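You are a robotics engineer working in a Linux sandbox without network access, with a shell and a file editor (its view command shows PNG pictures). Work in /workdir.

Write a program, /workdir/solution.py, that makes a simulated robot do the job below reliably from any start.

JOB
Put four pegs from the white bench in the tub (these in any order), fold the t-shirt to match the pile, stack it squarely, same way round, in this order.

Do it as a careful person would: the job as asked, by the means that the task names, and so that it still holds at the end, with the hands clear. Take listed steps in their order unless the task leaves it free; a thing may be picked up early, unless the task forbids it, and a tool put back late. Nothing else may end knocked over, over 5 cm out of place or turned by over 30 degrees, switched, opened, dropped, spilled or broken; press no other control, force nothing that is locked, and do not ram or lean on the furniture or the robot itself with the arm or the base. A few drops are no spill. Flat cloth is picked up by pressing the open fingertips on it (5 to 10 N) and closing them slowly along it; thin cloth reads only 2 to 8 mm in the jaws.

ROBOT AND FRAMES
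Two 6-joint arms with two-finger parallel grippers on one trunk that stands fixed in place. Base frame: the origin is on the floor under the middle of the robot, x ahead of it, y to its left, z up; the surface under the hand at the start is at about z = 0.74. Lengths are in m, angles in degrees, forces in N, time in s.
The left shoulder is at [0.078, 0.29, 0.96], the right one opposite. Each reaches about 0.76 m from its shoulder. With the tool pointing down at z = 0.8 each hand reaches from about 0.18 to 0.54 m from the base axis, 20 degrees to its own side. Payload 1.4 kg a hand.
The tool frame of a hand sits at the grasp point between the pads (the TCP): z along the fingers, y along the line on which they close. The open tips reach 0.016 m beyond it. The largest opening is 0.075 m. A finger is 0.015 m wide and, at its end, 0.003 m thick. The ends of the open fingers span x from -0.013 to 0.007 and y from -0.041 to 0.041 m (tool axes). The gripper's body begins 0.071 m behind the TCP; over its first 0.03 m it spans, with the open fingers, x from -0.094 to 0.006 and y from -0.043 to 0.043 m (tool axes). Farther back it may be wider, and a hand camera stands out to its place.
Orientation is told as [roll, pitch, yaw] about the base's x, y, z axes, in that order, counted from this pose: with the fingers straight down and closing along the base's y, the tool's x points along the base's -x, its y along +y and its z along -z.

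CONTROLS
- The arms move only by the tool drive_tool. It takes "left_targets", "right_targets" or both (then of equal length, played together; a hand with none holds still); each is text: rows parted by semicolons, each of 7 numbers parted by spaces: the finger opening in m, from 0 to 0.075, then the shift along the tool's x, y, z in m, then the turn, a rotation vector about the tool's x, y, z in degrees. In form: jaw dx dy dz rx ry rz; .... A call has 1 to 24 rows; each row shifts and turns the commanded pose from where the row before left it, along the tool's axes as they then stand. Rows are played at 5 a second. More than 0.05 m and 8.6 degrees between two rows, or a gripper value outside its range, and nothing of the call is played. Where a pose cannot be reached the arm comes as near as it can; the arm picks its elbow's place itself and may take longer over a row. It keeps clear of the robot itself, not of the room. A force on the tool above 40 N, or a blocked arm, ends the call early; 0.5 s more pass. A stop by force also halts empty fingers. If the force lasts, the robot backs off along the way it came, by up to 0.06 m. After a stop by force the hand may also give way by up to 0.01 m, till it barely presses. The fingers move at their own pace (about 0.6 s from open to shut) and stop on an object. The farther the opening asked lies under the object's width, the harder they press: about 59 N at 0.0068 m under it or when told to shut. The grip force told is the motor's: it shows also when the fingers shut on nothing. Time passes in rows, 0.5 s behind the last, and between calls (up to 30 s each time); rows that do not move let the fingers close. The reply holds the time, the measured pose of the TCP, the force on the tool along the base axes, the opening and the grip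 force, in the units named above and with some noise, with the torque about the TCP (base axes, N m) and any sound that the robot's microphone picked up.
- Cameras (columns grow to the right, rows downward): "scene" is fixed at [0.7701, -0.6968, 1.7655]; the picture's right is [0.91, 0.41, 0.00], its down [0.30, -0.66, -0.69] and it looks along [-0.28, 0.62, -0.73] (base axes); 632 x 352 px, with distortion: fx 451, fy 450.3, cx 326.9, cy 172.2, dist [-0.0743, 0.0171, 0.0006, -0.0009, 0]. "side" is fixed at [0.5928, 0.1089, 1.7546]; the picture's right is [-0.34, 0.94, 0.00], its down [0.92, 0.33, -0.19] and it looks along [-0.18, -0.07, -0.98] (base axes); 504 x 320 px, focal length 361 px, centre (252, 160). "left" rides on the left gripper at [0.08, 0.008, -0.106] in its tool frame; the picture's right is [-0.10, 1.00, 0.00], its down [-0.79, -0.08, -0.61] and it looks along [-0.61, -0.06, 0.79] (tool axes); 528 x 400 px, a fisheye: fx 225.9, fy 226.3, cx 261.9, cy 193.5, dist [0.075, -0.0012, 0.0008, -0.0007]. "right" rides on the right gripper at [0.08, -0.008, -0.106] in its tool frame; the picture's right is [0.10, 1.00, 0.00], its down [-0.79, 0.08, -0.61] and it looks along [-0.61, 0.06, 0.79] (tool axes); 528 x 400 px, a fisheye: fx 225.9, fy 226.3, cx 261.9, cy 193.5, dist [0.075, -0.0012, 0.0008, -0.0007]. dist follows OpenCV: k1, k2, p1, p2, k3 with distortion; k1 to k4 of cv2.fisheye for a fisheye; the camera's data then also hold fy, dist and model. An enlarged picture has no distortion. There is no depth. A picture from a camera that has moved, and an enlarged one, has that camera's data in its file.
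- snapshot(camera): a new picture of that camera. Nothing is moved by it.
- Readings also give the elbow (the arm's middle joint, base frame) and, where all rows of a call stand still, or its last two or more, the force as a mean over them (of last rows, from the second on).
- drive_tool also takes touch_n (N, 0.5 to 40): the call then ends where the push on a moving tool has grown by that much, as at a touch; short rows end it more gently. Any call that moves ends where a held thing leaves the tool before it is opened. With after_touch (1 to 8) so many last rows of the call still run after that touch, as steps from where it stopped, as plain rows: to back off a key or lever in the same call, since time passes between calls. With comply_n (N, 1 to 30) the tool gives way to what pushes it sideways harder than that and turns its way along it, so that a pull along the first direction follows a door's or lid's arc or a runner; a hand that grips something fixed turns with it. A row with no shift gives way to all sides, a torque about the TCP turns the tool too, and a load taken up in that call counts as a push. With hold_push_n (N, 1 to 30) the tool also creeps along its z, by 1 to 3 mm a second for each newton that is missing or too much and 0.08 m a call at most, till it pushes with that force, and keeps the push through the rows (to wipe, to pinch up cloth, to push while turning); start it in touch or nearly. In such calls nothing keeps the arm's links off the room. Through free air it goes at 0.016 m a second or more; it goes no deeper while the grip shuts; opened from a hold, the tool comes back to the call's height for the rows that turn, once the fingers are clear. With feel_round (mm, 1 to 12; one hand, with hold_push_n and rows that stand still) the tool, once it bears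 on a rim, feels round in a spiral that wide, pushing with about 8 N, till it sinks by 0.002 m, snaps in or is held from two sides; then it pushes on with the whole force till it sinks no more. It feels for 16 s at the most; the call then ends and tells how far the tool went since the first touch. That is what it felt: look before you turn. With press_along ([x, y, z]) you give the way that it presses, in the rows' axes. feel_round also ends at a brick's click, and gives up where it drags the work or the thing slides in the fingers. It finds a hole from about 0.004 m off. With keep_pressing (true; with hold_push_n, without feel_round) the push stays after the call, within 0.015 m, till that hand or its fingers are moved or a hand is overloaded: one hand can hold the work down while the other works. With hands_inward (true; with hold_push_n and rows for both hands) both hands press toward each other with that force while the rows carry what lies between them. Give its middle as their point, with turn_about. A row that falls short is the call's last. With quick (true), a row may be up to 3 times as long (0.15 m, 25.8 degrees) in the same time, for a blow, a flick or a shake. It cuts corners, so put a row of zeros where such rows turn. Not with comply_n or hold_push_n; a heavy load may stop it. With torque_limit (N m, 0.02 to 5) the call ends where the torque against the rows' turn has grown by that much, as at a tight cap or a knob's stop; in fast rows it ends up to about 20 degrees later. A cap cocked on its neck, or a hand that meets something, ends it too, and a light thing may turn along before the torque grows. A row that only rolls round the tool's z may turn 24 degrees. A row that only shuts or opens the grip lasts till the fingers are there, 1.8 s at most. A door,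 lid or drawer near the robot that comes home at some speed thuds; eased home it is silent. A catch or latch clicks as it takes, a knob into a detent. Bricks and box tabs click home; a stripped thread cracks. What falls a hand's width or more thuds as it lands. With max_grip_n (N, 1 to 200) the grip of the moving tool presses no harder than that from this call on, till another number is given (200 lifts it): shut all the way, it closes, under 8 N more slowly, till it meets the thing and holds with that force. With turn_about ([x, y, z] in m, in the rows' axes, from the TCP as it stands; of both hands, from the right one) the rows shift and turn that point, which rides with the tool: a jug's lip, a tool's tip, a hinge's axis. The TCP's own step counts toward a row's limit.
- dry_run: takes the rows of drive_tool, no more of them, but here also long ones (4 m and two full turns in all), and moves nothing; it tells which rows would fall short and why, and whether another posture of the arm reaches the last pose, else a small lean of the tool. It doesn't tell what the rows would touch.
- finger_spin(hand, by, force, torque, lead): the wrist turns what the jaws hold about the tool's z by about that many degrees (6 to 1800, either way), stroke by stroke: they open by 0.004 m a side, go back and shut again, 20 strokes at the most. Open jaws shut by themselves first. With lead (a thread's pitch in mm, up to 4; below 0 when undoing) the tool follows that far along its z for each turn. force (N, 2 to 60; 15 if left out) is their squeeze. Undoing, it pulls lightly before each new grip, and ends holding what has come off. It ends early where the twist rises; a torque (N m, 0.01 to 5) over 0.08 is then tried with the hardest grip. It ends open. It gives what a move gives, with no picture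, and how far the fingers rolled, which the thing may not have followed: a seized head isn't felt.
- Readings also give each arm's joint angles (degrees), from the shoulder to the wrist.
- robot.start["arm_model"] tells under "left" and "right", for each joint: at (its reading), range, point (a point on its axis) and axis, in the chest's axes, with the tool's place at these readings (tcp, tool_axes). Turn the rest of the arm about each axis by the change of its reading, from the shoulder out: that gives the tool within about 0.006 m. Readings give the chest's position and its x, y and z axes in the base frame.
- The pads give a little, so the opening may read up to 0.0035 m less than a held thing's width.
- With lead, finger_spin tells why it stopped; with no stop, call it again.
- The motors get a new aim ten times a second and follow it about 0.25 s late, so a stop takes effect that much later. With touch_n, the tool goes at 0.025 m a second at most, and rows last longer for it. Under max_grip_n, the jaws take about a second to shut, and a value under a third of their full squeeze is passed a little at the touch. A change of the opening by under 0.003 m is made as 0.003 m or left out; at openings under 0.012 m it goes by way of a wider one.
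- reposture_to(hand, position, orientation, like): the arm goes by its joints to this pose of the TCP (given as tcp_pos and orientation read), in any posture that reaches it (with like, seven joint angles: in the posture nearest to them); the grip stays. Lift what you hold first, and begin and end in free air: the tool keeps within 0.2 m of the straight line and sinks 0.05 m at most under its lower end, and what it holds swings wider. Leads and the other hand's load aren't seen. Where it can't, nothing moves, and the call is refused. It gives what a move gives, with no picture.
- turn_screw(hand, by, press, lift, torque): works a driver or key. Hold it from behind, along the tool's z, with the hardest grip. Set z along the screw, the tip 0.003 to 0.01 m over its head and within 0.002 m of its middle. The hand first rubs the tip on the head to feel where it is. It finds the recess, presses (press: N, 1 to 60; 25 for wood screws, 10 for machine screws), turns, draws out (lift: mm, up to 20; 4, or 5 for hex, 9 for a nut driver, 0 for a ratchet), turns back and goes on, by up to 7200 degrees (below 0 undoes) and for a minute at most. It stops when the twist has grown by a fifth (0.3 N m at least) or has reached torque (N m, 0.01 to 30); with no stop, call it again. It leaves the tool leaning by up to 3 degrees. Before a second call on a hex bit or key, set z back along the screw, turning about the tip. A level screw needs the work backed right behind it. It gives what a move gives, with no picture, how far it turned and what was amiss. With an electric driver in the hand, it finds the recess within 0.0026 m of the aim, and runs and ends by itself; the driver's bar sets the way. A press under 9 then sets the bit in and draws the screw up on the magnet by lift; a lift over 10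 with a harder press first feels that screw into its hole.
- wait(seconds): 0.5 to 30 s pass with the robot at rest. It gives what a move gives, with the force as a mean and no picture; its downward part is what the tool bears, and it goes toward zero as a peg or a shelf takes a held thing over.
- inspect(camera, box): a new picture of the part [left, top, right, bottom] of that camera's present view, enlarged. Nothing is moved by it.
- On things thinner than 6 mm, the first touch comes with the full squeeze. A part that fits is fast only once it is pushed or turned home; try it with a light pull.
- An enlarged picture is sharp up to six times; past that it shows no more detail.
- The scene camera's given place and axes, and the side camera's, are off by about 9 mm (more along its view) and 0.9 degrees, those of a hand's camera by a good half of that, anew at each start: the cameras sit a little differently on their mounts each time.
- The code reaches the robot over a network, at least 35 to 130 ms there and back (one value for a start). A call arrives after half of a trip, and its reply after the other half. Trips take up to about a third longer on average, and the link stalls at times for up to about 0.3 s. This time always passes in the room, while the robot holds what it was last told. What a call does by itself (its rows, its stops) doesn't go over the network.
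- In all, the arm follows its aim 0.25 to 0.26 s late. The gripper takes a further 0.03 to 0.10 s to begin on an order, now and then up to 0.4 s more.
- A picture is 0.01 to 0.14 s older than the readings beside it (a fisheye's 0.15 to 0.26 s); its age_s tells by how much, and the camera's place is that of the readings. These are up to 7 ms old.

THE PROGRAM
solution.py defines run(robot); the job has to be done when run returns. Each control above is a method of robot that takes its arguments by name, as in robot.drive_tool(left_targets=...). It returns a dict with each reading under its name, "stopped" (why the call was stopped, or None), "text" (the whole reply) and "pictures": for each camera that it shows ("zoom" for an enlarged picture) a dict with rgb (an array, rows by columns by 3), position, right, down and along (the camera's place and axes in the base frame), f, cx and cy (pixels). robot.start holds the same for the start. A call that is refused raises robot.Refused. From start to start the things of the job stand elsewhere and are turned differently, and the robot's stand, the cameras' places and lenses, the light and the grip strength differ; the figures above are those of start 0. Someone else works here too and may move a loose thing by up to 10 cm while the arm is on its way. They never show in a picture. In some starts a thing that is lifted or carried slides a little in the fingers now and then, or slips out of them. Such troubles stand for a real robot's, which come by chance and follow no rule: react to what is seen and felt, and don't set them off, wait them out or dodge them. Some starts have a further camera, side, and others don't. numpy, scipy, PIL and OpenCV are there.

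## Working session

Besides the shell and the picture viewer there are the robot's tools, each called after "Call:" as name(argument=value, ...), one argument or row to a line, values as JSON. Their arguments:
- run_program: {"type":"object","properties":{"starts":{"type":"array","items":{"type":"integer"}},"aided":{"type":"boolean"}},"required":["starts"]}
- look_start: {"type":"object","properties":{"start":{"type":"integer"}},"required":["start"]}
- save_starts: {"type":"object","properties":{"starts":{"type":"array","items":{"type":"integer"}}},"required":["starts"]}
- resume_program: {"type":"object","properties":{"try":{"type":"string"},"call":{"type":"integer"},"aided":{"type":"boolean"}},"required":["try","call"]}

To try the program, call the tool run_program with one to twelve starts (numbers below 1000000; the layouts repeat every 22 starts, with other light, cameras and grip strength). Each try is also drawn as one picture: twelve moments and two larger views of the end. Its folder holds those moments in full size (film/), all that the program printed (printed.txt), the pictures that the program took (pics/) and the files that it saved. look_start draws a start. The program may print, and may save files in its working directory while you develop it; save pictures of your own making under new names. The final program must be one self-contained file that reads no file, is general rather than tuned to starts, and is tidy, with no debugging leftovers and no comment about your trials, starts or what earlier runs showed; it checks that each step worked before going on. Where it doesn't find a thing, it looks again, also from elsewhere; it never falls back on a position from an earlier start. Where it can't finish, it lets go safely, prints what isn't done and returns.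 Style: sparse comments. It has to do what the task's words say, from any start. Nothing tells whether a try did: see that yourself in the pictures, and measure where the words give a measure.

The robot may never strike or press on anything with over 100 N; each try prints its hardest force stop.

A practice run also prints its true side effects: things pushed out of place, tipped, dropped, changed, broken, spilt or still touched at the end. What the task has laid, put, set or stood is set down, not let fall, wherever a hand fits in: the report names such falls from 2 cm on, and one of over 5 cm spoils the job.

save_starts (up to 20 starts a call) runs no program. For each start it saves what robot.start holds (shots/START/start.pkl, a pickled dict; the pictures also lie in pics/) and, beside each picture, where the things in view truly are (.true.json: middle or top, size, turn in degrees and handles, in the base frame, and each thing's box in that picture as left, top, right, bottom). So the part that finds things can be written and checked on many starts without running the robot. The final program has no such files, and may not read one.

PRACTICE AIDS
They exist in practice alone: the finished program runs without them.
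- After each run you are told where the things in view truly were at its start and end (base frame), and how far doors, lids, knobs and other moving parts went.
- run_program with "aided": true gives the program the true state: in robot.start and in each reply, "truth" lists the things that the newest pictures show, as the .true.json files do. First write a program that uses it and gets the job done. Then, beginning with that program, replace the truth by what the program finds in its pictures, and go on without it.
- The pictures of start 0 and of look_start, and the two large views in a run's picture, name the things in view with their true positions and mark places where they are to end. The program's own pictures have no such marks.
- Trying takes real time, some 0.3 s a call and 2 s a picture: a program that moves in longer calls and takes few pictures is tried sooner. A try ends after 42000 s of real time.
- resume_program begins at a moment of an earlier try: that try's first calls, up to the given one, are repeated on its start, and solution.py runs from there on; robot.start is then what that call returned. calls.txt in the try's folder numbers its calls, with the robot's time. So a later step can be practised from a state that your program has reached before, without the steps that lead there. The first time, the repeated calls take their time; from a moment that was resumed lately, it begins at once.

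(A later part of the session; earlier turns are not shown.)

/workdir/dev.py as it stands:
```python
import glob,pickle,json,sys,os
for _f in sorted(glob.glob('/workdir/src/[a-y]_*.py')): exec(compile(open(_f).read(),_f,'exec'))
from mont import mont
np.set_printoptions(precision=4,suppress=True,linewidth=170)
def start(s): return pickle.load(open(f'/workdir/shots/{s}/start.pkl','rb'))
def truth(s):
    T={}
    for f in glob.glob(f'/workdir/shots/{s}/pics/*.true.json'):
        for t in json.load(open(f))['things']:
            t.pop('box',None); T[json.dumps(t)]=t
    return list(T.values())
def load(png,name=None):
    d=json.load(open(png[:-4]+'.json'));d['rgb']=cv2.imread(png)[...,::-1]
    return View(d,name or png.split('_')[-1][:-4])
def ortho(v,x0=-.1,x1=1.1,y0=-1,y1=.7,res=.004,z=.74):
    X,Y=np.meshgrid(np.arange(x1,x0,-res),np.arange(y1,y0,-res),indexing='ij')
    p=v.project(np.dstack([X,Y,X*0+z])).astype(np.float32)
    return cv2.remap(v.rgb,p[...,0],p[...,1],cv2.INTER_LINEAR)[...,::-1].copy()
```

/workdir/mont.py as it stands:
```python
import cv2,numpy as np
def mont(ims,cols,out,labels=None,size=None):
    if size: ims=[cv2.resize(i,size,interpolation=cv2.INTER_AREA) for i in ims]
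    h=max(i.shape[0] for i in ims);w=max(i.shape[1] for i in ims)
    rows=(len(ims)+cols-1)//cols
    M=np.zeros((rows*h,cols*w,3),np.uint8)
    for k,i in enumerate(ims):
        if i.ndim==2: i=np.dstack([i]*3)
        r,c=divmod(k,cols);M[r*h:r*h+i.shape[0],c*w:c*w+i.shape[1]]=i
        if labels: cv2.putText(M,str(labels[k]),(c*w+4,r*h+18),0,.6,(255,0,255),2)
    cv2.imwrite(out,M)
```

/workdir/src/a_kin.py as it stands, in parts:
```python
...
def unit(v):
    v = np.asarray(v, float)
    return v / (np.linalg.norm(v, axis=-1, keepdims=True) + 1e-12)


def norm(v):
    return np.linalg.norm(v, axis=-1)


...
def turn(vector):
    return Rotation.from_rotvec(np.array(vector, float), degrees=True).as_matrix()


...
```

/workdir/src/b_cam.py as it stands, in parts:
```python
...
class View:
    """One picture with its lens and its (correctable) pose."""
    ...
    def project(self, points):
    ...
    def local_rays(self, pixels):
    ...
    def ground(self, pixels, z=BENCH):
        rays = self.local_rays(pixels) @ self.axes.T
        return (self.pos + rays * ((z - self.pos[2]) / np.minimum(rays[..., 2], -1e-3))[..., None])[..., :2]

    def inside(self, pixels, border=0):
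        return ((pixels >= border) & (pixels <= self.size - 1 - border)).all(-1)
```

```bash
cd /workdir; for d in $(ls -d runs/* | tail -3); do echo $d; cat $d/log.txt; done
```

```text
runs/006_start12
[4 6s 20] peg [0.451 0.417 0.748] 0.0146 0.0146 0.0
[7 10s 32]   > left hand out of reach, approached as far as the arm can: row 7 (row 7: the arm would meet the other arm; short by 0.04 m and 9.0 degrees)
[7 10s 32] STOP ['left hand out of reach, approached as far as the arm can: row 7 (row 7: the arm would meet the other arm; short by 0.04 m and 9.0 degrees)']
[8 11s 34]   > left hand out of reach, approached as far as the arm can: row 1 (row 1: the arm would meet the other arm; short by 0.036 m and 6.0 degrees)
[8 11s 34] STOP ['left hand out of reach, approached as far as the arm can: row 1 (row 1: the arm would meet the other arm; short by 0.036 m and 6.0 degrees)']
[10 13s 40]   > left hand out of reach, approached as far as the arm can: row 1 (row 1: the arm would meet the other arm; short by 0.05 m and 12.0 degrees)
[10 13s 40] STOP ['left hand out of reach, approached as far as the arm can: row 1 (row 1: the arm would meet the other arm; short by 0.05 m and 12.0 degrees)']
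[10 13s 40] peg [ 0.368 -0.01   0.748] 0.0 0.0 0.0
[16 23s 72] peg [0.518 0.046 0.748] 0.0144 0.0143 6.0
[22 31s 99] peg [0.46  0.266 0.748] 0.0138 0.0138 nan
[28 39s 183] pressed [ 0.56  -0.204  0.792] [-1.02 -0.05  1.72] 6.0
[29 46s 460] pinched 0.0086 42.4
[30 50s 596] 0.0083 [-3.3 -3.9 -5.4]
[33 50s 610] hang {'top_z': 1.385, 'own_corners': [[0.534, 0.169, 1.2], [0.483, 0.17, 1.275], [0.515, 0.136, 1.166], [0.479, 0.122, 0.953]], 'lies_open': 0.12, 'neck': [0.579, 0.199, 1.066]}
[36 54s 745] laid {'top_z': 0.801, 'own_corners': [[0.453, -0.184, 0.742], [0.44, -0.202, 0.758], [0.5, -0.1, 0.741], [0.421, -0.105, 0.741]], 'lies_open': 0.3, 'neck': [0.482, 0.04, 0.764]}
[39 59s 882] pressed [ 0.503 -0.124  0.762] [-4.05  4.    4.48] 30.0
[40 71s 1325] pinched 0.0075 11.2
[43 78s 1541] 0.0075 [-2.1  1.7 -4.2]
[46 78s 1548] hang {'top_z': 1.474, 'own_corners': [[0.425, -0.095, 1.042], [0.448, -0.139, 1.154], [0.431, -0.067, 1.428], [0.435, -0.074, 1.089]], 'lies_open': 0.09, 'neck': [0.43, -0.029, 1.265]}
[49 83s 1665] laid {'top_z': 0.814, 'own_corners': [[0.405, -0.068, 0.742], [0.51, -0.018, 0.753], [0.436, 0.285, 0.787], [0.403, -0.018, 0.741]], 'lies_open': 0.33, 'neck': [0.396, 0.179, 0.742]}
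[52 88s 1798] pressed [ 0.409 -0.046  0.764] [-0.81 -0.97  7.12] 0.0
[53 95s 2013] pinched 0.0046 57.8
[55 98s 2100] [(0.0075, array([-3.5, -9.2, -4.5])), (0.0046, array([-0.7,  9.8, -1.6]))]
[57 98s 2106] two {'top_z': 1.186, 'own_corners': [[0.441, -0.186, 1.123], [0.507, -0.134, 1.084], [0.449, 0.184, 1.135], [0.43, -0.05, 0.892]], 'lies_open': 0.2, 'neck': [0.445, 0.185, 0.976]}
runs/006_start15
[4 6s 21] peg [0.565 0.294 0.748] 0.0142 0.0142 6.0
[10 15s 51] peg [0.361 0.047 0.748] 0.0139 0.0139 0.0
[16 24s 79] peg [0.551 0.066 0.748] 0.0132 0.0132 12.0
[22 32s 106] peg [0.455 0.336 0.748] 0.0142 0.0142 0.0
[27 40s 171]   > stops so far: 1
[27 40s 171]   > stopped in row 2 (right hand): the arm was blocked; the commanded pose is now the measured one
[27 40s 171] STOP ['stopped in row 2 (right hand): the arm was blocked; the commanded pose is now the measured one']
[28 42s 248]   > stops so far: 1
[28 42s 248] pressed [ 0.5   -0.102  0.787] [-1.63 -0.03  0.35] 0.0
[29 59s 830]   > stops so far: 1
[29 59s 830] pinched 0.0089 6.4
[30 62s 919]   > stops so far: 1
[30 62s 919] 0.0053 [2.1 1.4 1. ]
[33 62s 928] hang {'top_z': 1.353, 'own_corners': [[0.554, 0.13, 1.182], [0.554, 0.133, 1.272], [0.545, 0.169, 1.038], [0.541, 0.109, 0.958]], 'lies_open': 0.11, 'neck': [0.373, 0.185, 0.991]}
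[34 66s 1031]   > stops so far: 1
[36 66s 1037] laid {'top_z': 0.81, 'own_corners': [[0.45, -0.217, 0.741], [0.519, -0.253, 0.742], [0.528, 0.004, 0.741], [0.467, -0.086, 0.741]], 'lies_open': 0.28, 'neck': [0.518, 0.054, 0.754]}
[37 68s 1098]   > stops so far: 1
[38 69s 1135]   > stops so far: 1
[39 71s 1180]   > stops so far: 1
[39 71s 1180] pressed [ 0.528 -0.017  0.763] [-1.2   1.24  4.38] 18.0
[40 80s 1531]   > stops so far: 1
[40 80s 1531] pinched 0.004 55.2
[41 82s 1573]   > stops so far: 1
[42 83s 1635]   > stops so far: 1
[43 87s 1760]   > stops so far: 1
[43 87s 1760] 0.0036 [-1.   2.  -1.4]
[46 87s 1772] hang {'top_z': 1.48, 'own_corners': [[0.455, -0.087, 1.048], [0.429, -0.147, 1.084], [0.449, -0.035, 1.272], [0.397, -0.071, 1.199]], 'lies_open': 0.11, 'neck': [0.452, -0.039, 1.423]}
[47 92s 1892]   > stops so far: 1
[49 92s 1898] laid {'top_z': 0.816, 'own_corners': [[0.506, -0.056, 0.742], [0.464, -0.102, 0.747], [0.388, 0.133, 0.751], [0.349, 0.113, 0.741]], 'lies_open': 0.32, 'neck': [0.423, 0.316, 0.785]}
[50 94s 1937]   > stops so far: 1
[51 95s 1965]   > stops so far: 1
[52 96s 1999]   > stops so far: 1
[52 96s 1999] pressed [ 0.463 -0.083  0.762] [ 0.14 -0.29  6.18] 0.0
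[53 100s 2089]   > stops so far: 1
[53 100s 2089] pinched 0.004 55.0
[54 102s 2148]   > stops so far: 1
[55 103s 2175]   > stops so far: 1
[55 103s 2175] [(0.0036, array([-3.8, -4.7, -4.7])), (0.004, array([1.4, 5.5, 1.6]))]
[57 103s 2181] two {'top_z': 1.163, 'own_corners': [[0.453, -0.101, 0.867], [0.471, -0.207, 1.131], [0.479, 0.077, 0.99], [0.408, 0.156, 0.903]], 'lies_open': 0.18, 'neck': [0.43, 0.252, 1.125]}
[58 104s 2205]   > stops so far: 1
runs/006_start19
[4 7s 20] peg [0.611 0.079 0.748] 0.0139 0.0139 26.0
[7 11s 32]   > left hand out of reach, approached as far as the arm can: row 6 (row 6: the arm would meet the other arm; short by 0.01 m and 2.0 degrees)
[7 11s 32]   > the left forearm leant on something, up to 5 N
[7 11s 32] STOP ['left hand out of reach, approached as far as the arm can: row 6 (row 6: the arm would meet the other arm; short by 0.01 m and 2.0 degrees)']
[10 14s 42]   > left hand out of reach, approached as far as the arm can: row 1 (row 1: the arm would meet the other arm; short by 0.028 m and 0.0 degrees)
[10 14s 42] STOP ['left hand out of reach, approached as far as the arm can: row 1 (row 1: the arm would meet the other arm; short by 0.028 m and 0.0 degrees)']
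[10 14s 42] peg [0.409 0.047 0.748] 0.013 0.013 0.0
[16 25s 77] peg [0.348 0.377 0.748] 0.0149 0.0149 0.0
[22 33s 105] peg [0.461 0.39  0.748] 0.0146 0.0146 0.0
[28 41s 183] pressed [ 0.433 -0.195  0.791] [ 0.25 -0.12  2.11] 0.0
[29 49s 485] pinched 0.0083 38.8
[30 52s 595] 0.0077 [-2.6 -3.2 -5. ]
[33 52s 610] hang {'top_z': 1.365, 'own_corners': [[0.453, 0.072, 1.148], [0.499, 0.125, 1.242], [0.52, 0.055, 1.131], [0.508, 0.095, 0.973]], 'lies_open': 0.09, 'neck': [0.515, 0.167, 1.035]}
[36 56s 744] laid {'top_z': 0.803, 'own_corners': [[0.356, -0.173, 0.742], [0.438, -0.25, 0.742], [0.485, -0.147, 0.741], [0.441, -0.067, 0.741]], 'lies_open': 0.26, 'neck': [0.503, -0.008, 0.748]}
[39 61s 902] pressed [ 0.449 -0.091  0.765] [-1.39  1.75  2.73] 14.0
[40 64s 1011] pinched 0.0079 42.7
[43 71s 1258] 0.0077 [ 1.1  1.5 -1.4]
[46 71s 1275] hang {'top_z': 1.514, 'own_corners': [[0.479, -0.134, 1.227], [0.417, -0.142, 1.167], [0.463, -0.121, 1.434], [0.451, -0.092, 1.412]], 'lies_open': 0.09, 'neck': [0.508, -0.058, 1.437]}
[49 76s 1450] laid {'top_z': 0.822, 'own_corners': [[0.468, 0.051, 0.742], [0.437, -0.057, 0.742], [0.502, 0.181, 0.741], [0.417, 0.227, 0.745]], 'lies_open': 0.26, 'neck': [0.431, 0.295, 0.742]}
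[52 81s 1604] pressed [ 0.439 -0.036  0.76 ] [-0.69 -0.42  3.97] 0.0
[53 89s 1874] pinched 0.004 55.1
[55 93s 1975] [(0.0077, array([ 1.5, -8.8,  0.8])), (0.004, array([ 2.3, 10.6,  3.7]))]
[57 93s 1983] two {'top_z': 1.183, 'own_corners': [[0.49, 0.01, 0.947], [0.45, -0.192, 1.13], [0.516, 0.129, 1.047], [0.455, 0.169, 1.039]], 'lies_open': 0.17, 'neck': [0.484, 0.226, 1.067]}
```

```bash
cd /workdir
python3 -c "
from mont import *
import glob
ims=[];lab=[]
for s in (12,15,19):
  for f in sorted(glob.glob(f'runs/006_start{s}/pics/0[1-9]*.png')):
    if s==15 or 'scene' not in f and f[-12:-9] not in('033','046'):
      ims.append(cv2.imread(f)[:352,:560]);lab.append(str(s)+f[-14:-4])
print(lab)
mont(ims[:24],4,'v/a.png',lab,size=(480,302))"
```

```text
['12s/039_left', '12s/040_side', '12s/043_side', '12/054_right', '12s/055_side', '12s/058_side', '12s/067_side', '15/038_scene', '15s/039_left', '15s/040_side', '15/042_scene', '15s/043_side', '15/053_scene', '15/054_right', '15s/055_side', '15/057_scene', '15s/058_side', '15/066_scene', '15s/067_side', '19s/039_left', '19s/040_side', '19s/043_side', '19/054_right', '19s/055_side', '19s/059_side', '19s/068_side']
```

View /workdir/v/a.png

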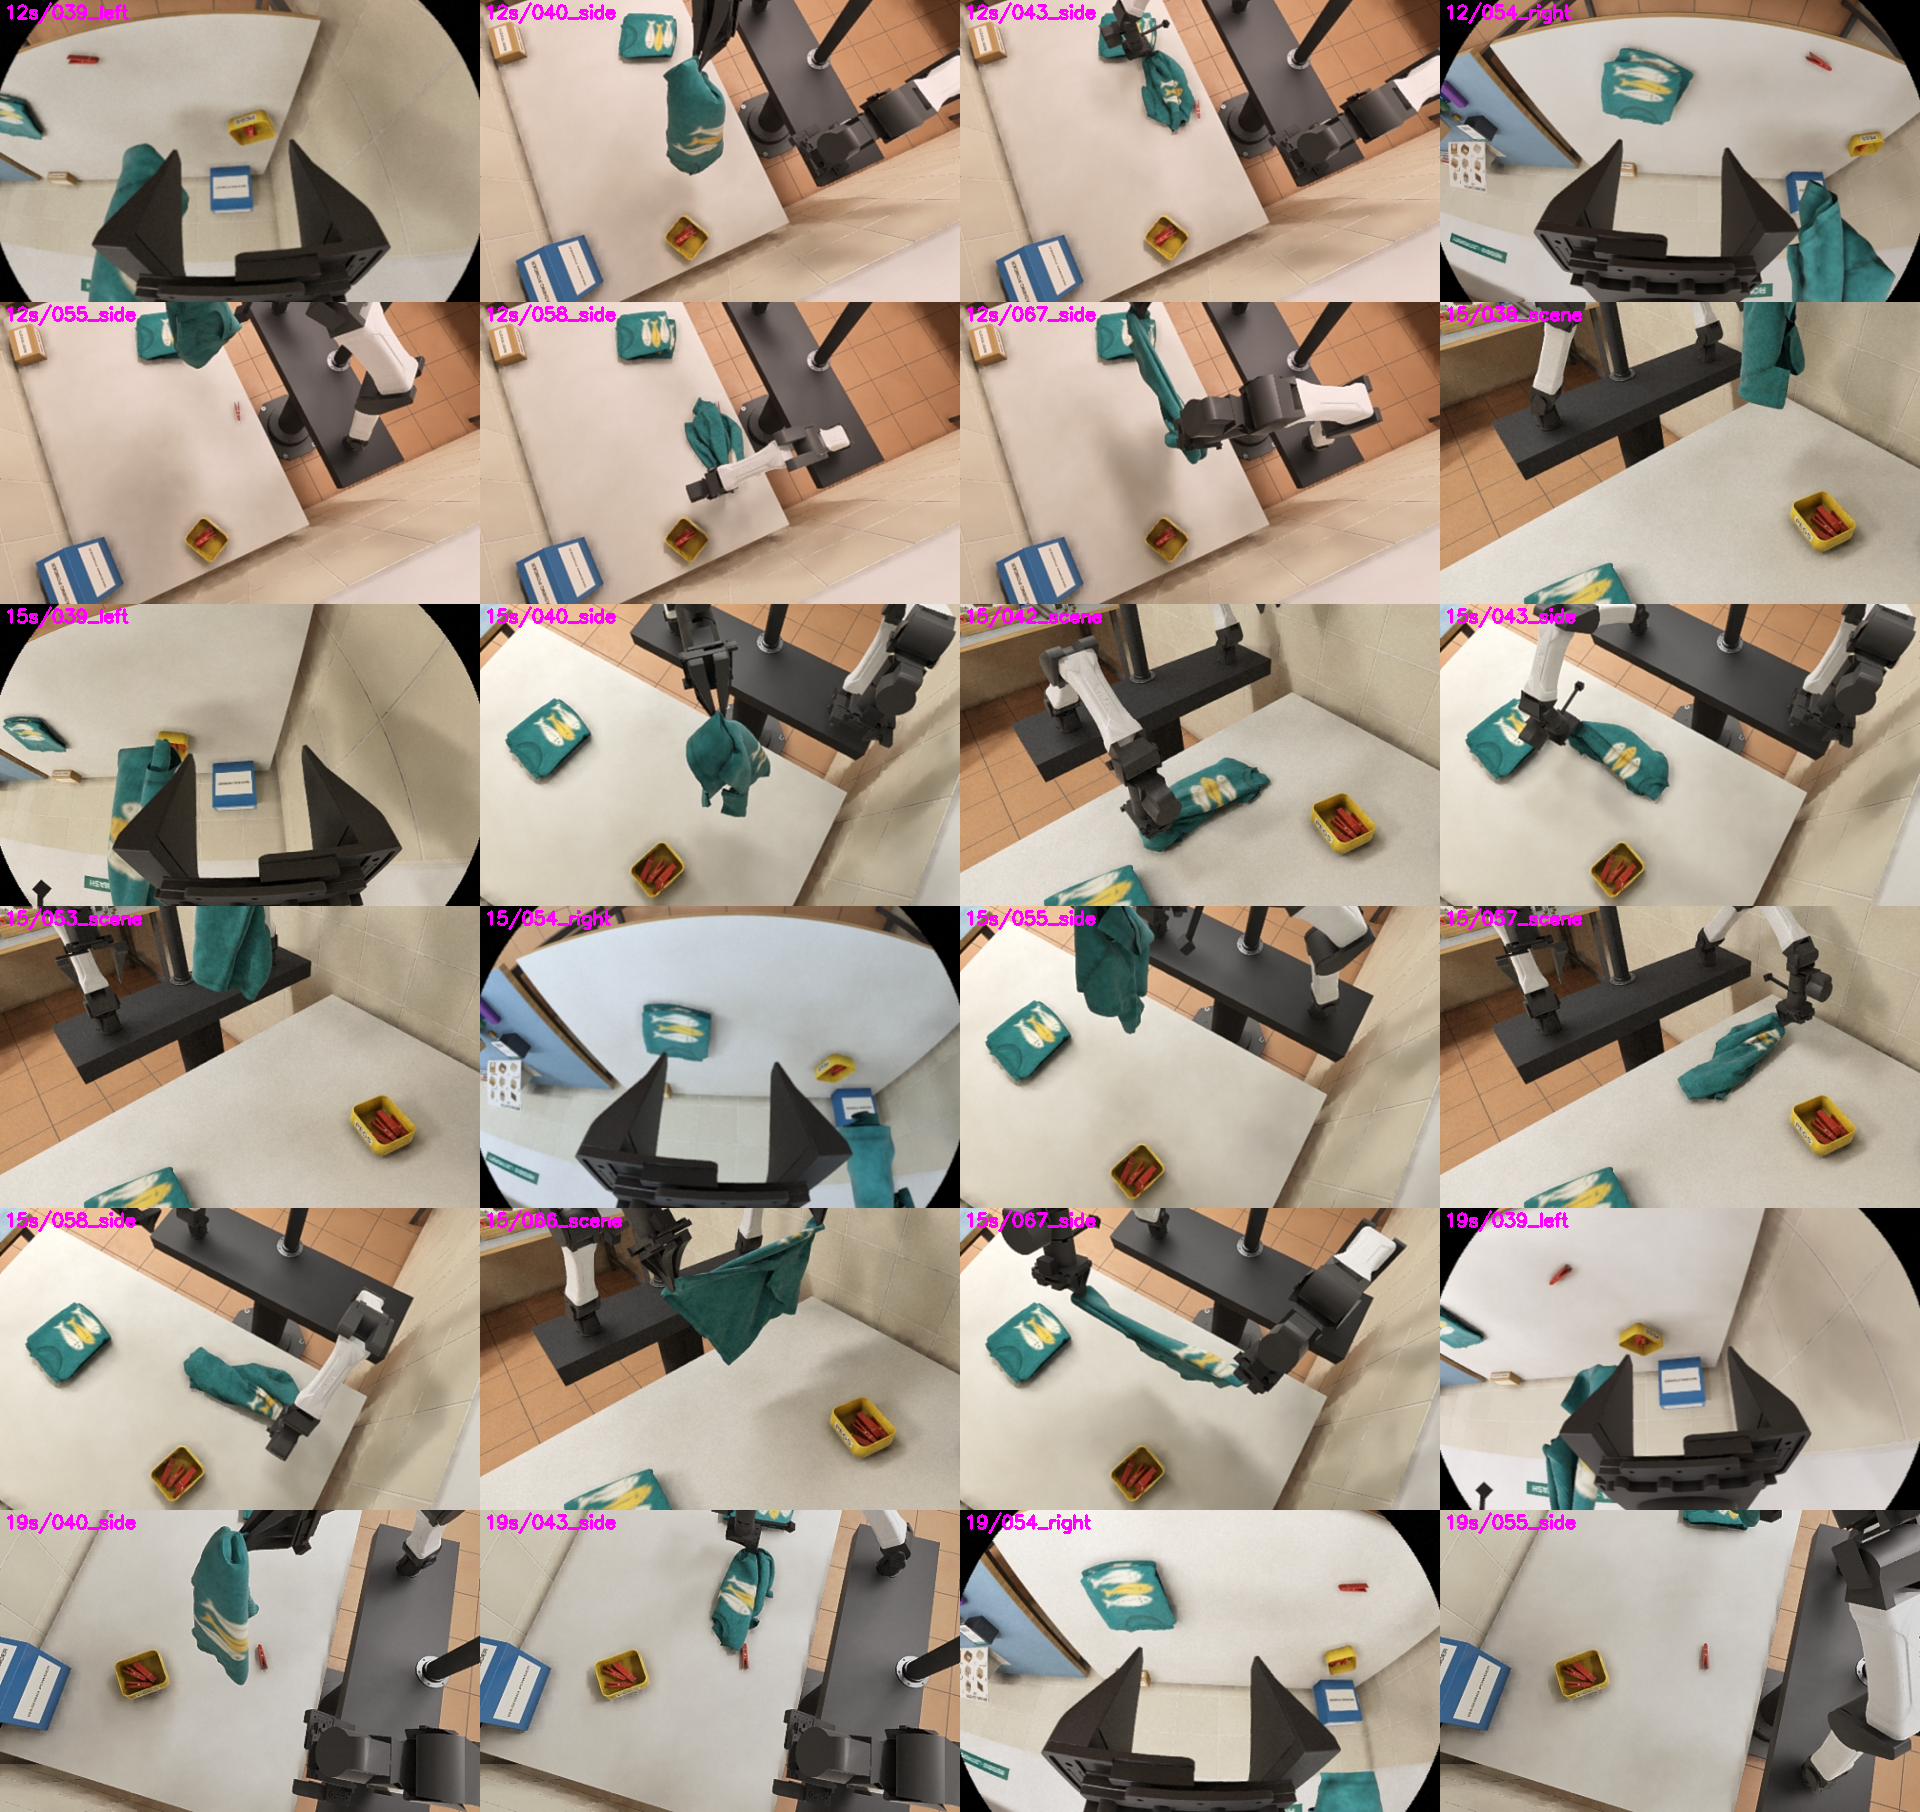

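View /workdir/runs/006_start12/film.png

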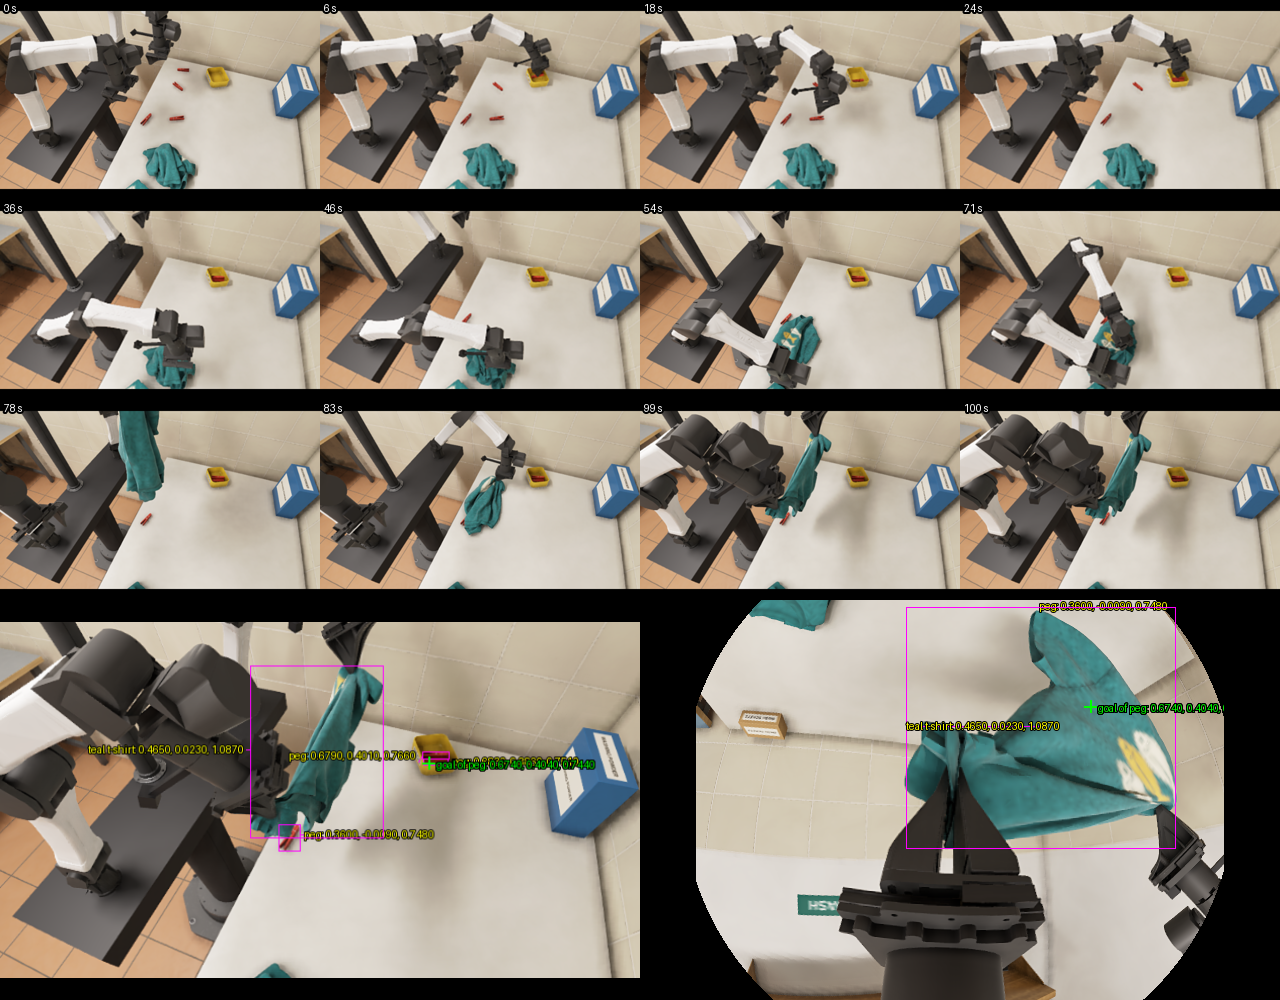

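```bash
cd /workdir
cat > exp/pnp.py <<'E'
exec(open('/workdir/dev.py').read())
def blobs(v):
    im=v.rgb.astype(float)
    g=np.array([[x,y,.74] for x in np.arange(.35,.8,.02) for y in np.arange(-.4,.4,.02)]);p=v.project(g);p=p[v.inside(p)].astype(int)
    c=im[p[:,1],p[:,0]];c=c[c.sum(1)>np.median(c.sum(1))];w=np.median(c,0);n=im/w
    red=(n[...,0]>1.7*n[...,1])&(n[...,0]>1.6*n[...,2])&(n[...,0]>.25)
    red=cv2.morphologyEx(red.astype(np.uint8),cv2.MORPH_CLOSE,np.ones((3,3)))
    out=[]
    for c in cv2.findContours(red,cv2.RETR_EXTERNAL,cv2.CHAIN_APPROX_NONE)[0]:
        if len(c)<12: continue
        g=v.ground(c[:,0],.748).astype(np.float32);(x,y),(a,b),t=cv2.minAreaRect(g*1000)
        if 62<max(a,b)<110 and 8<min(a,b)<50: out.append((np.array([x,y])/1000,v.project([x/1000,y/1000,.748])))
    return out
if __name__=='__main__':
  E={c:[] for c in('left','right','side','scene')}
  for s in sorted(int(x) for x in os.listdir('shots')):
    d=start(s);P=np.array([t['centre'] for t in truth(s) if t['name']=='peg'])
    for c in E:
        v=View(d['pictures'][c],c);B=blobs(v);M=[]
        for p in P:
            if B:
                k=min(B,key=lambda b:norm(b[0]-p[:2]))
                if norm(k[0]-p[:2])<.07:M.append((p,k[1],k[0]-p[:2]))
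        if len(M)<3: continue
        X=np.array([m[0] for m in M]);r=v.local_rays(np.array([m[1] for m in M]))@v.axes.T
        f=lambda x:np.r_[(unit(X-v.pos-x[3:])-r@turn(x[:3]).T).ravel()/.003,x[3:]/.01]
        o=optimize.least_squares(f,np.zeros(6));E[c].append(np.r_[o.x[:3],o.x[3:]*1000,np.mean([m[2] for m in M],0)*1000,o.cost])
  for c in E:
    e=np.array(E[c]);print(c,len(e));print(e.mean(0).round(1));print(e.std(0).round(1))
  print(np.array(E['left'])[:10].round(1))
E
python3 exp/pnp.py; lscpu | grep -E 'Model name|Flags' | cut -c1-1500; python3 -c "
import numpy as np,time
a=np.random.rand(2000,2000).astype('f');a@a;t=time.time();a@a;print(16/(time.time()-t),'GFLOPS')"
```

```text
left 41
[ 0.7 -0.5  0.5 -1.7 -0.6 -1.2 -0.1 -7.4  1.1]
[ 1.7  2.   2.2  5.6  4.6  6.4 16.1 11.6  1.1]
right 29
[-1.  -0.7  0.7 -4.  -1.4  0.4  3.5 10.5 35.3]
[  3.9   2.1   2.3  15.9  26.3  18.9  13.4  18.4 124.4]
side 31
[-0.   0.1  0.1  0.1 -0.2  0.6  1.4  0.6  0.5]
[0.3 0.4 0.4 0.7 0.7 2.9 7.8 6.8 0.4]
scene 42
[ 0.3 -0.  -0.   0.  -0.1  0.6  0.1 -6.3  0.6]
[ 0.5  0.6  0.5  2.2  3.4  2.9 10.8 11.1  0.4]
[[  2.    2.9   2.5  -2.5 -10.1   4.1  32.7 -23.8   1.2]
 [ -1.4  -1.5   2.5 -12.3  -5.2   2.9  -5.5   0.7   1.6]
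 [  1.3  -0.6   1.8  -1.1   2.3  -2.2  -1.3 -17.5   0.1]
 [  1.    1.   -0.4   2.3   1.3   2.8   6.5  -5.8   0.7]
 [  1.    0.2  -0.8  -0.9   0.3   0.7  -0.   -3.    0. ]
 [  3.    0.1  -2.  -13.9  -1.7   5.4  14.  -11.5   1.4]
 [  0.7   0.8   3.8  -2.9   0.2   7.4   8.6 -25.9   0.5]
 [ -0.9  -1.9   0.2   1.9  -0.1 -12.5 -12.7   3.    1.2]
 [  0.1  -2.5   3.7  -2.3  -4.2  10.4 -29.   -6.5   2. ]
 [  0.1  -4.4   2.9  -9.   -2.4 -14.8 -21.6  -9.7   2.8]]
289.7756974640419 GFLOPSbash: lscpu: command not found
```

Call:
run_program(
  starts=[0,1,2,3,4,5,6,8,9,10,16,19],
  aided=true,
)

```text
start 0: the program ran to its end; ended at 34 s after 45 calls; force stops 0; side effects: none; picture: runs/007_start0/film.png
truly, at the start (base frame, m): peg middle [0.587, 0.206, 0.748], turned 98.0 degrees; peg tub top [0.368, 0.313, 0.744], turned 165.0 degrees; peg middle [0.347, -0.192, 0.748], turned -151.0 degrees; peg middle [0.732, 0.043, 0.748], turned -71.0 degrees; peg middle [0.485, 0.067, 0.748], turned -86.0 degrees; teal t-shirt middle [0.564, -0.202, 0.77], its own corners (two of the hem, then the upper outer ends) [[0.483, -0.195, 0.742], [0.557, -0.232, 0.745], [0.566, -0.288, 0.741], [0.494, -0.123, 0.741]], the middle of its top edge [0.665, -0.209, 0.749], 18% lying open; tub middle [0.368, 0.313, 0.765], turned 165.0 degrees
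truly, at the end (base frame, m): peg middle [0.587, 0.206, 0.748], turned 98.0 degrees; peg tub top [0.368, 0.313, 0.744], turned 165.0 degrees; peg middle [0.347, -0.192, 0.748], turned -151.0 degrees; peg middle [0.732, 0.043, 0.748], turned -71.0 degrees; peg middle [0.485, 0.067, 0.748], turned -86.0 degrees; teal t-shirt middle [0.564, -0.202, 0.77], its own corners (two of the hem, then the upper outer ends) [[0.483, -0.195, 0.742], [0.557, -0.232, 0.745], [0.566, -0.288, 0.741], [0.494, -0.123, 0.741]], the middle of its top edge [0.665, -0.209, 0.749], 18% lying open; tub middle [0.368, 0.313, 0.765], turned 165.0 degrees

start 1: the program ran to its end; ended at 33 s after 45 calls; force stops 0; side effects: none; picture: runs/007_start1/film.png
truly, at the start (base frame, m): peg middle [0.453, 0.213, 0.748], turned 50.0 degrees; peg tub top [0.562, 0.062, 0.744], turned -46.0 degrees; peg middle [0.69, 0.344, 0.748], turned 27.0 degrees; peg middle [0.286, 0.458, 0.748], turned 148.0 degrees; peg middle [0.531, 0.364, 0.748], turned 136.0 degrees; teal t-shirt middle [0.4, -0.083, 0.77], its own corners (two of the hem, then the upper outer ends) [[0.319, -0.086, 0.742], [0.397, -0.114, 0.745], [0.413, -0.169, 0.741], [0.321, -0.014, 0.741]], the middle of its top edge [0.502, -0.078, 0.749], 18% lying open; tub middle [0.562, 0.062, 0.765], turned -46.0 degrees
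truly, at the end (base frame, m): peg middle [0.453, 0.213, 0.748], turned 50.0 degrees; peg tub top [0.562, 0.062, 0.744], turned -46.0 degrees; peg middle [0.69, 0.344, 0.748], turned 27.0 degrees; peg middle [0.286, 0.458, 0.748], turned 148.0 degrees; peg middle [0.531, 0.364, 0.748], turned 136.0 degrees; teal t-shirt middle [0.4, -0.083, 0.77], its own corners (two of the hem, then the upper outer ends) [[0.319, -0.086, 0.742], [0.397, -0.114, 0.745], [0.413, -0.169, 0.741], [0.321, -0.014, 0.741]], the middle of its top edge [0.502, -0.078, 0.749], 18% lying open; folded teal t-shirt middle [0.473, -0.5, 0.771], turned -78.0 degrees

start 2: the program ran to its end; ended at 31 s after 45 calls; force stops 0; side effects: none; picture: runs/007_start2/film.png
truly, at the start (base frame, m): peg middle [0.536, 0.021, 0.748], turned 152.0 degrees; peg tub top [0.727, 0.207, 0.744], turned 121.0 degrees; peg middle [0.421, 0.201, 0.748], turned 70.0 degrees; peg middle [0.357, 0.325, 0.748], turned -177.0 degrees; peg middle [0.547, 0.141, 0.748], turned -103.0 degrees; teal t-shirt middle [0.482, -0.175, 0.77], its own corners (two of the hem, then the upper outer ends) [[0.401, -0.179, 0.742], [0.479, -0.206, 0.745], [0.495, -0.261, 0.741], [0.402, -0.107, 0.741]], the middle of its top edge [0.584, -0.17, 0.749], 18% lying open
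truly, at the end (base frame, m): peg middle [0.536, 0.021, 0.748], turned 152.0 degrees; peg tub top [0.727, 0.207, 0.744], turned 121.0 degrees; peg middle [0.421, 0.201, 0.748], turned 70.0 degrees; peg middle [0.357, 0.325, 0.748], turned -177.0 degrees; peg middle [0.547, 0.141, 0.748], turned -103.0 degrees; teal t-shirt middle [0.482, -0.175, 0.77], its own corners (two of the hem, then the upper outer ends) [[0.401, -0.179, 0.742], [0.479, -0.206, 0.745], [0.495, -0.261, 0.741], [0.402, -0.107, 0.741]], the middle of its top edge [0.584, -0.17, 0.749], 18% lying open

start 3: the program ran to its end; ended at 35 s after 45 calls; force stops 0; side effects: none; picture: runs/007_start3/film.png
truly, at the start (base frame, m): peg middle [0.561, 0.082, 0.748], turned 129.0 degrees; peg tub top [0.774, -0.106, 0.744], turned 17.0 degrees; peg middle [0.483, 0.081, 0.748], turned -40.0 degrees; peg middle [0.381, 0.128, 0.748], turned 63.0 degrees; peg middle [0.675, 0.327, 0.748], turned 180.0 degrees; teal t-shirt middle [0.343, -0.147, 0.77], its own corners (two of the hem, then the upper outer ends) [[0.269, -0.118, 0.742], [0.329, -0.175, 0.745], [0.321, -0.231, 0.741], [0.299, -0.052, 0.741]], the middle of its top edge [0.439, -0.184, 0.749], 18% lying open; folded teal t-shirt middle [0.095, -0.298, 0.771], turned -140.0 degrees; folded teal t-shirt middle [0.084, -0.305, 0.75], turned -143.0 degrees
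truly, at the end (base frame, m): peg middle [0.561, 0.082, 0.748], turned 129.0 degrees; peg tub top [0.774, -0.106, 0.744], turned 17.0 degrees; peg middle [0.483, 0.081, 0.748], turned -40.0 degrees; peg middle [0.381, 0.128, 0.748], turned 63.0 degrees; peg middle [0.675, 0.327, 0.748], turned 180.0 degrees; teal t-shirt middle [0.343, -0.147, 0.77], its own corners (two of the hem, then the upper outer ends) [[0.269, -0.118, 0.742], [0.329, -0.175, 0.745], [0.321, -0.231, 0.741], [0.299, -0.052, 0.741]], the middle of its top edge [0.439, -0.184, 0.749], 18% lying open; folded teal t-shirt middle [0.095, -0.298, 0.771], turned -140.0 degrees; folded teal t-shirt middle [0.084, -0.305, 0.75], turned -143.0 degrees

start 4: the program ran to its end; ended at 32 s after 45 calls; force stops 0; side effects: none; picture: runs/007_start4/film.png
truly, at the start (base frame, m): peg middle [0.682, -0.046, 0.748], turned -120.0 degrees; peg tub top [0.334, 0.187, 0.744], turned -70.0 degrees; peg middle [0.67, 0.292, 0.748], turned -97.0 degrees; peg middle [0.503, 0.284, 0.748], turned 172.0 degrees; peg middle [0.327, 0.325, 0.748], turned 85.0 degrees; teal t-shirt middle [0.495, -0.218, 0.77], its own corners (two of the hem, then the upper outer ends) [[0.416, -0.205, 0.742], [0.487, -0.248, 0.745], [0.491, -0.304, 0.741], [0.432, -0.134, 0.741]], the middle of its top edge [0.596, -0.234, 0.749], 18% lying open; tub middle [0.334, 0.187, 0.765], turned -70.0 degrees
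truly, at the end (base frame, m): peg middle [0.682, -0.046, 0.748], turned -120.0 degrees; peg tub top [0.334, 0.187, 0.744], turned -70.0 degrees; peg middle [0.67, 0.292, 0.748], turned -97.0 degrees; peg middle [0.503, 0.284, 0.748], turned 172.0 degrees; peg middle [0.327, 0.325, 0.748], turned 85.0 degrees; teal t-shirt middle [0.495, -0.218, 0.77], its own corners (two of the hem, then the upper outer ends) [[0.416, -0.205, 0.742], [0.487, -0.248, 0.745], [0.491, -0.304, 0.741], [0.432, -0.134, 0.741]], the middle of its top edge [0.596, -0.234, 0.749], 18% lying open; tub middle [0.334, 0.187, 0.765], turned -70.0 degrees

start 5: the program ran to its end; ended at 32 s after 45 calls; force stops 0; side effects: none; picture: runs/007_start5/film.png
truly, at the start (base frame, m): peg middle [0.22, 0.295, 0.748], turned 170.0 degrees; peg tub top [0.354, 0.179, 0.744], turned 111.0 degrees; peg middle [0.492, 0.023, 0.748], turned 175.0 degrees; peg middle [0.627, 0.074, 0.748], turned -61.0 degrees; peg middle [0.709, -0.144, 0.748], turned -122.0 degrees; teal t-shirt middle [0.353, -0.231, 0.77], its own corners (two of the hem, then the upper outer ends) [[0.272, -0.234, 0.742], [0.35, -0.262, 0.745], [0.365, -0.317, 0.741], [0.274, -0.162, 0.741]], the middle of its top edge [0.454, -0.227, 0.749], 17% lying open; tub middle [0.354, 0.179, 0.765], turned 111.0 degrees
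truly, at the end (base frame, m): peg middle [0.22, 0.295, 0.748], turned 170.0 degrees; peg tub top [0.354, 0.179, 0.744], turned 111.0 degrees; peg middle [0.492, 0.023, 0.748], turned 175.0 degrees; peg middle [0.627, 0.074, 0.748], turned -61.0 degrees; peg middle [0.709, -0.144, 0.748], turned -122.0 degrees; teal t-shirt middle [0.353, -0.231, 0.77], its own corners (two of the hem, then the upper outer ends) [[0.272, -0.234, 0.742], [0.35, -0.262, 0.745], [0.365, -0.317, 0.741], [0.274, -0.162, 0.741]], the middle of its top edge [0.454, -0.227, 0.749], 17% lying open; tub middle [0.354, 0.179, 0.765], turned 111.0 degrees

start 6: the program ran to its end; ended at 31 s after 45 calls; force stops 0; side effects: none; picture: runs/007_start6/film.png
truly, at the start (base frame, m): peg middle [0.34, 0.488, 0.748], turned -94.0 degrees; peg tub top [0.555, 0.429, 0.744], turned -36.0 degrees; peg middle [0.735, 0.136, 0.748], turned -51.0 degrees; peg middle [0.404, 0.333, 0.748], turned -45.0 degrees; peg middle [0.524, 0.102, 0.748], turned 93.0 degrees; teal t-shirt middle [0.483, -0.054, 0.77], its own corners (two of the hem, then the upper outer ends) [[0.404, -0.041, 0.742], [0.475, -0.084, 0.745], [0.479, -0.14, 0.741], [0.42, 0.03, 0.741]], the middle of its top edge [0.584, -0.07, 0.749], 18% lying open; tub middle [0.555, 0.429, 0.765], turned -36.0 degrees
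truly, at the end (base frame, m): peg middle [0.34, 0.488, 0.748], turned -94.0 degrees; peg tub top [0.555, 0.429, 0.744], turned -36.0 degrees; peg middle [0.735, 0.136, 0.748], turned -51.0 degrees; peg middle [0.404, 0.333, 0.748], turned -45.0 degrees; peg middle [0.524, 0.102, 0.748], turned 93.0 degrees; teal t-shirt middle [0.483, -0.054, 0.77], its own corners (two of the hem, then the upper outer ends) [[0.404, -0.041, 0.742], [0.475, -0.084, 0.745], [0.479, -0.14, 0.741], [0.42, 0.03, 0.741]], the middle of its top edge [0.584, -0.07, 0.749], 18% lying open; folded teal t-shirt middle [0.446, -0.446, 0.771], turned -75.0 degrees; folded teal t-shirt middle [0.448, -0.447, 0.75], turned -78.0 degrees

start 8: the program ran to its end; ended at 36 s after 45 calls; force stops 0; side effects: none; picture: runs/007_start8/film.png
truly, at the start (base frame, m): peg middle [0.559, -0.025, 0.748], turned 112.0 degrees; peg tub top [0.648, 0.148, 0.744], turned 43.0 degrees; peg middle [0.484, 0.316, 0.748], turned 109.0 degrees; peg middle [0.33, 0.358, 0.748], turned 61.0 degrees; peg middle [0.457, 0.124, 0.748], turned -149.0 degrees; teal t-shirt middle [0.424, -0.178, 0.77], its own corners (two of the hem, then the upper outer ends) [[0.348, -0.206, 0.742], [0.431, -0.208, 0.745], [0.463, -0.255, 0.741], [0.327, -0.136, 0.741]], the middle of its top edge [0.519, -0.142, 0.749], 18% lying open; tub middle [0.648, 0.148, 0.765], turned 43.0 degrees
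truly, at the end (base frame, m): peg middle [0.559, -0.025, 0.748], turned 112.0 degrees; peg tub top [0.648, 0.148, 0.744], turned 43.0 degrees; peg middle [0.484, 0.316, 0.748], turned 109.0 degrees; peg middle [0.33, 0.358, 0.748], turned 61.0 degrees; peg middle [0.457, 0.124, 0.748], turned -149.0 degrees; teal t-shirt middle [0.424, -0.178, 0.77], its own corners (two of the hem, then the upper outer ends) [[0.348, -0.206, 0.742], [0.431, -0.208, 0.745], [0.463, -0.255, 0.741], [0.327, -0.136, 0.741]], the middle of its top edge [0.519, -0.142, 0.749], 18% lying open

start 9: the program ran to its end; ended at 33 s after 45 calls; force stops 0; side effects: none; picture: runs/007_start9/film.png
truly, at the start (base frame, m): peg middle [0.319, 0.027, 0.748], turned -26.0 degrees; peg tub top [0.686, -0.059, 0.744], turned -85.0 degrees; peg middle [0.398, 0.214, 0.748], turned -154.0 degrees; peg middle [0.445, 0.13, 0.748], turned -151.0 degrees; peg middle [0.576, 0.186, 0.748], turned -78.0 degrees; teal t-shirt middle [0.46, -0.12, 0.77], its own corners (two of the hem, then the upper outer ends) [[0.383, -0.142, 0.742], [0.465, -0.15, 0.745], [0.493, -0.2, 0.741], [0.367, -0.071, 0.741]], the middle of its top edge [0.558, -0.091, 0.749], 17% lying open; tub middle [0.686, -0.059, 0.765], turned -85.0 degrees
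truly, at the end (base frame, m): peg middle [0.319, 0.027, 0.748], turned -26.0 degrees; peg tub top [0.686, -0.059, 0.744], turned -85.0 degrees; peg middle [0.398, 0.214, 0.748], turned -154.0 degrees; peg middle [0.445, 0.13, 0.748], turned -151.0 degrees; peg middle [0.576, 0.186, 0.748], turned -78.0 degrees; teal t-shirt middle [0.46, -0.12, 0.77], its own corners (two of the hem, then the upper outer ends) [[0.383, -0.142, 0.742], [0.465, -0.15, 0.745], [0.493, -0.2, 0.741], [0.367, -0.071, 0.741]], the middle of its top edge [0.558, -0.091, 0.749], 17% lying open

start 10: the program ran to its end; ended at 31 s after 45 calls; force stops 0; side effects: none; picture: runs/007_start10/film.png
truly, at the start (base frame, m): peg middle [0.477, 0.222, 0.748], turned 11.0 degrees; peg tub top [0.41, 0.351, 0.744], turned -150.0 degrees; peg middle [0.573, 0.183, 0.748], turned -109.0 degrees; peg middle [0.485, 0.025, 0.748], turned -48.0 degrees; peg middle [0.683, 0.162, 0.748], turned 150.0 degrees; teal t-shirt middle [0.347, -0.211, 0.77], its own corners (two of the hem, then the upper outer ends) [[0.271, -0.238, 0.742], [0.354, -0.241, 0.745], [0.385, -0.289, 0.741], [0.251, -0.168, 0.741]], the middle of its top edge [0.442, -0.176, 0.749], 17% lying open; tub middle [0.41, 0.351, 0.765], turned -150.0 degrees
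truly, at the end (base frame, m): peg middle [0.477, 0.222, 0.748], turned 11.0 degrees; peg tub top [0.41, 0.351, 0.744], turned -150.0 degrees; peg middle [0.573, 0.183, 0.748], turned -109.0 degrees; peg middle [0.485, 0.025, 0.748], turned -48.0 degrees; peg middle [0.683, 0.162, 0.748], turned 150.0 degrees; teal t-shirt middle [0.347, -0.211, 0.77], its own corners (two of the hem, then the upper outer ends) [[0.271, -0.238, 0.742], [0.354, -0.241, 0.745], [0.385, -0.289, 0.741], [0.251, -0.168, 0.741]], the middle of its top edge [0.442, -0.176, 0.749], 17% lying open; tub middle [0.41, 0.351, 0.765], turned -150.0 degrees

start 16: the program ran to its end; ended at 36 s after 45 calls; force stops 0; side effects: none; picture: runs/007_start16/film.png
truly, at the start (base frame, m): peg middle [0.349, 0.434, 0.748], turned -25.0 degrees; peg tub top [0.57, 0.369, 0.744], turned -135.0 degrees; peg middle [0.734, 0.293, 0.748], turned 153.0 degrees; peg middle [0.551, 0.055, 0.748], turned 107.0 degrees; peg middle [0.362, 0.166, 0.748], turned -164.0 degrees; teal t-shirt middle [0.378, -0.127, 0.77], its own corners (two of the hem, then the upper outer ends) [[0.301, -0.151, 0.742], [0.383, -0.157, 0.745], [0.413, -0.206, 0.741], [0.283, -0.081, 0.741]], the middle of its top edge [0.474, -0.095, 0.749], 18% lying open; tub middle [0.57, 0.369, 0.765], turned -135.0 degrees
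truly, at the end (base frame, m): peg middle [0.349, 0.434, 0.748], turned -25.0 degrees; peg tub top [0.57, 0.369, 0.744], turned -135.0 degrees; peg middle [0.734, 0.293, 0.748], turned 153.0 degrees; peg middle [0.551, 0.055, 0.748], turned 107.0 degrees; peg middle [0.362, 0.166, 0.748], turned -164.0 degrees; teal t-shirt middle [0.378, -0.127, 0.77], its own corners (two of the hem, then the upper outer ends) [[0.301, -0.151, 0.742], [0.383, -0.157, 0.745], [0.413, -0.206, 0.741], [0.283, -0.081, 0.741]], the middle of its top edge [0.474, -0.095, 0.749], 18% lying open; folded teal t-shirt middle [0.404, -0.522, 0.771], turned -79.0 degrees; folded teal t-shirt middle [0.406, -0.523, 0.75], turned -82.0 degrees

start 19: the program ran to its end; ended at 34 s after 45 calls; force stops 0; side effects: none; picture: runs/007_start19/film.png
truly, at the start (base frame, m): peg middle [0.611, 0.079, 0.748], turned -13.0 degrees; peg tub top [0.715, 0.204, 0.744], turned -143.0 degrees; peg middle [0.409, 0.047, 0.748], turned 100.0 degrees; peg middle [0.348, 0.377, 0.748], turned -35.0 degrees; peg middle [0.461, 0.39, 0.748], turned 56.0 degrees; teal t-shirt middle [0.431, -0.195, 0.77], its own corners (two of the hem, then the upper outer ends) [[0.352, -0.183, 0.742], [0.423, -0.225, 0.745], [0.429, -0.282, 0.741], [0.367, -0.113, 0.741]], the middle of its top edge [0.532, -0.209, 0.749], 18% lying open
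truly, at the end (base frame, m): peg middle [0.611, 0.079, 0.748], turned -13.0 degrees; peg tub top [0.715, 0.204, 0.744], turned -143.0 degrees; peg middle [0.409, 0.047, 0.748], turned 100.0 degrees; peg middle [0.348, 0.377, 0.748], turned -35.0 degrees; peg middle [0.461, 0.39, 0.748], turned 56.0 degrees; teal t-shirt middle [0.431, -0.195, 0.77], its own corners (two of the hem, then the upper outer ends) [[0.352, -0.183, 0.742], [0.423, -0.225, 0.745], [0.429, -0.282, 0.741], [0.367, -0.113, 0.741]], the middle of its top edge [0.532, -0.209, 0.749], 18% lying open
```

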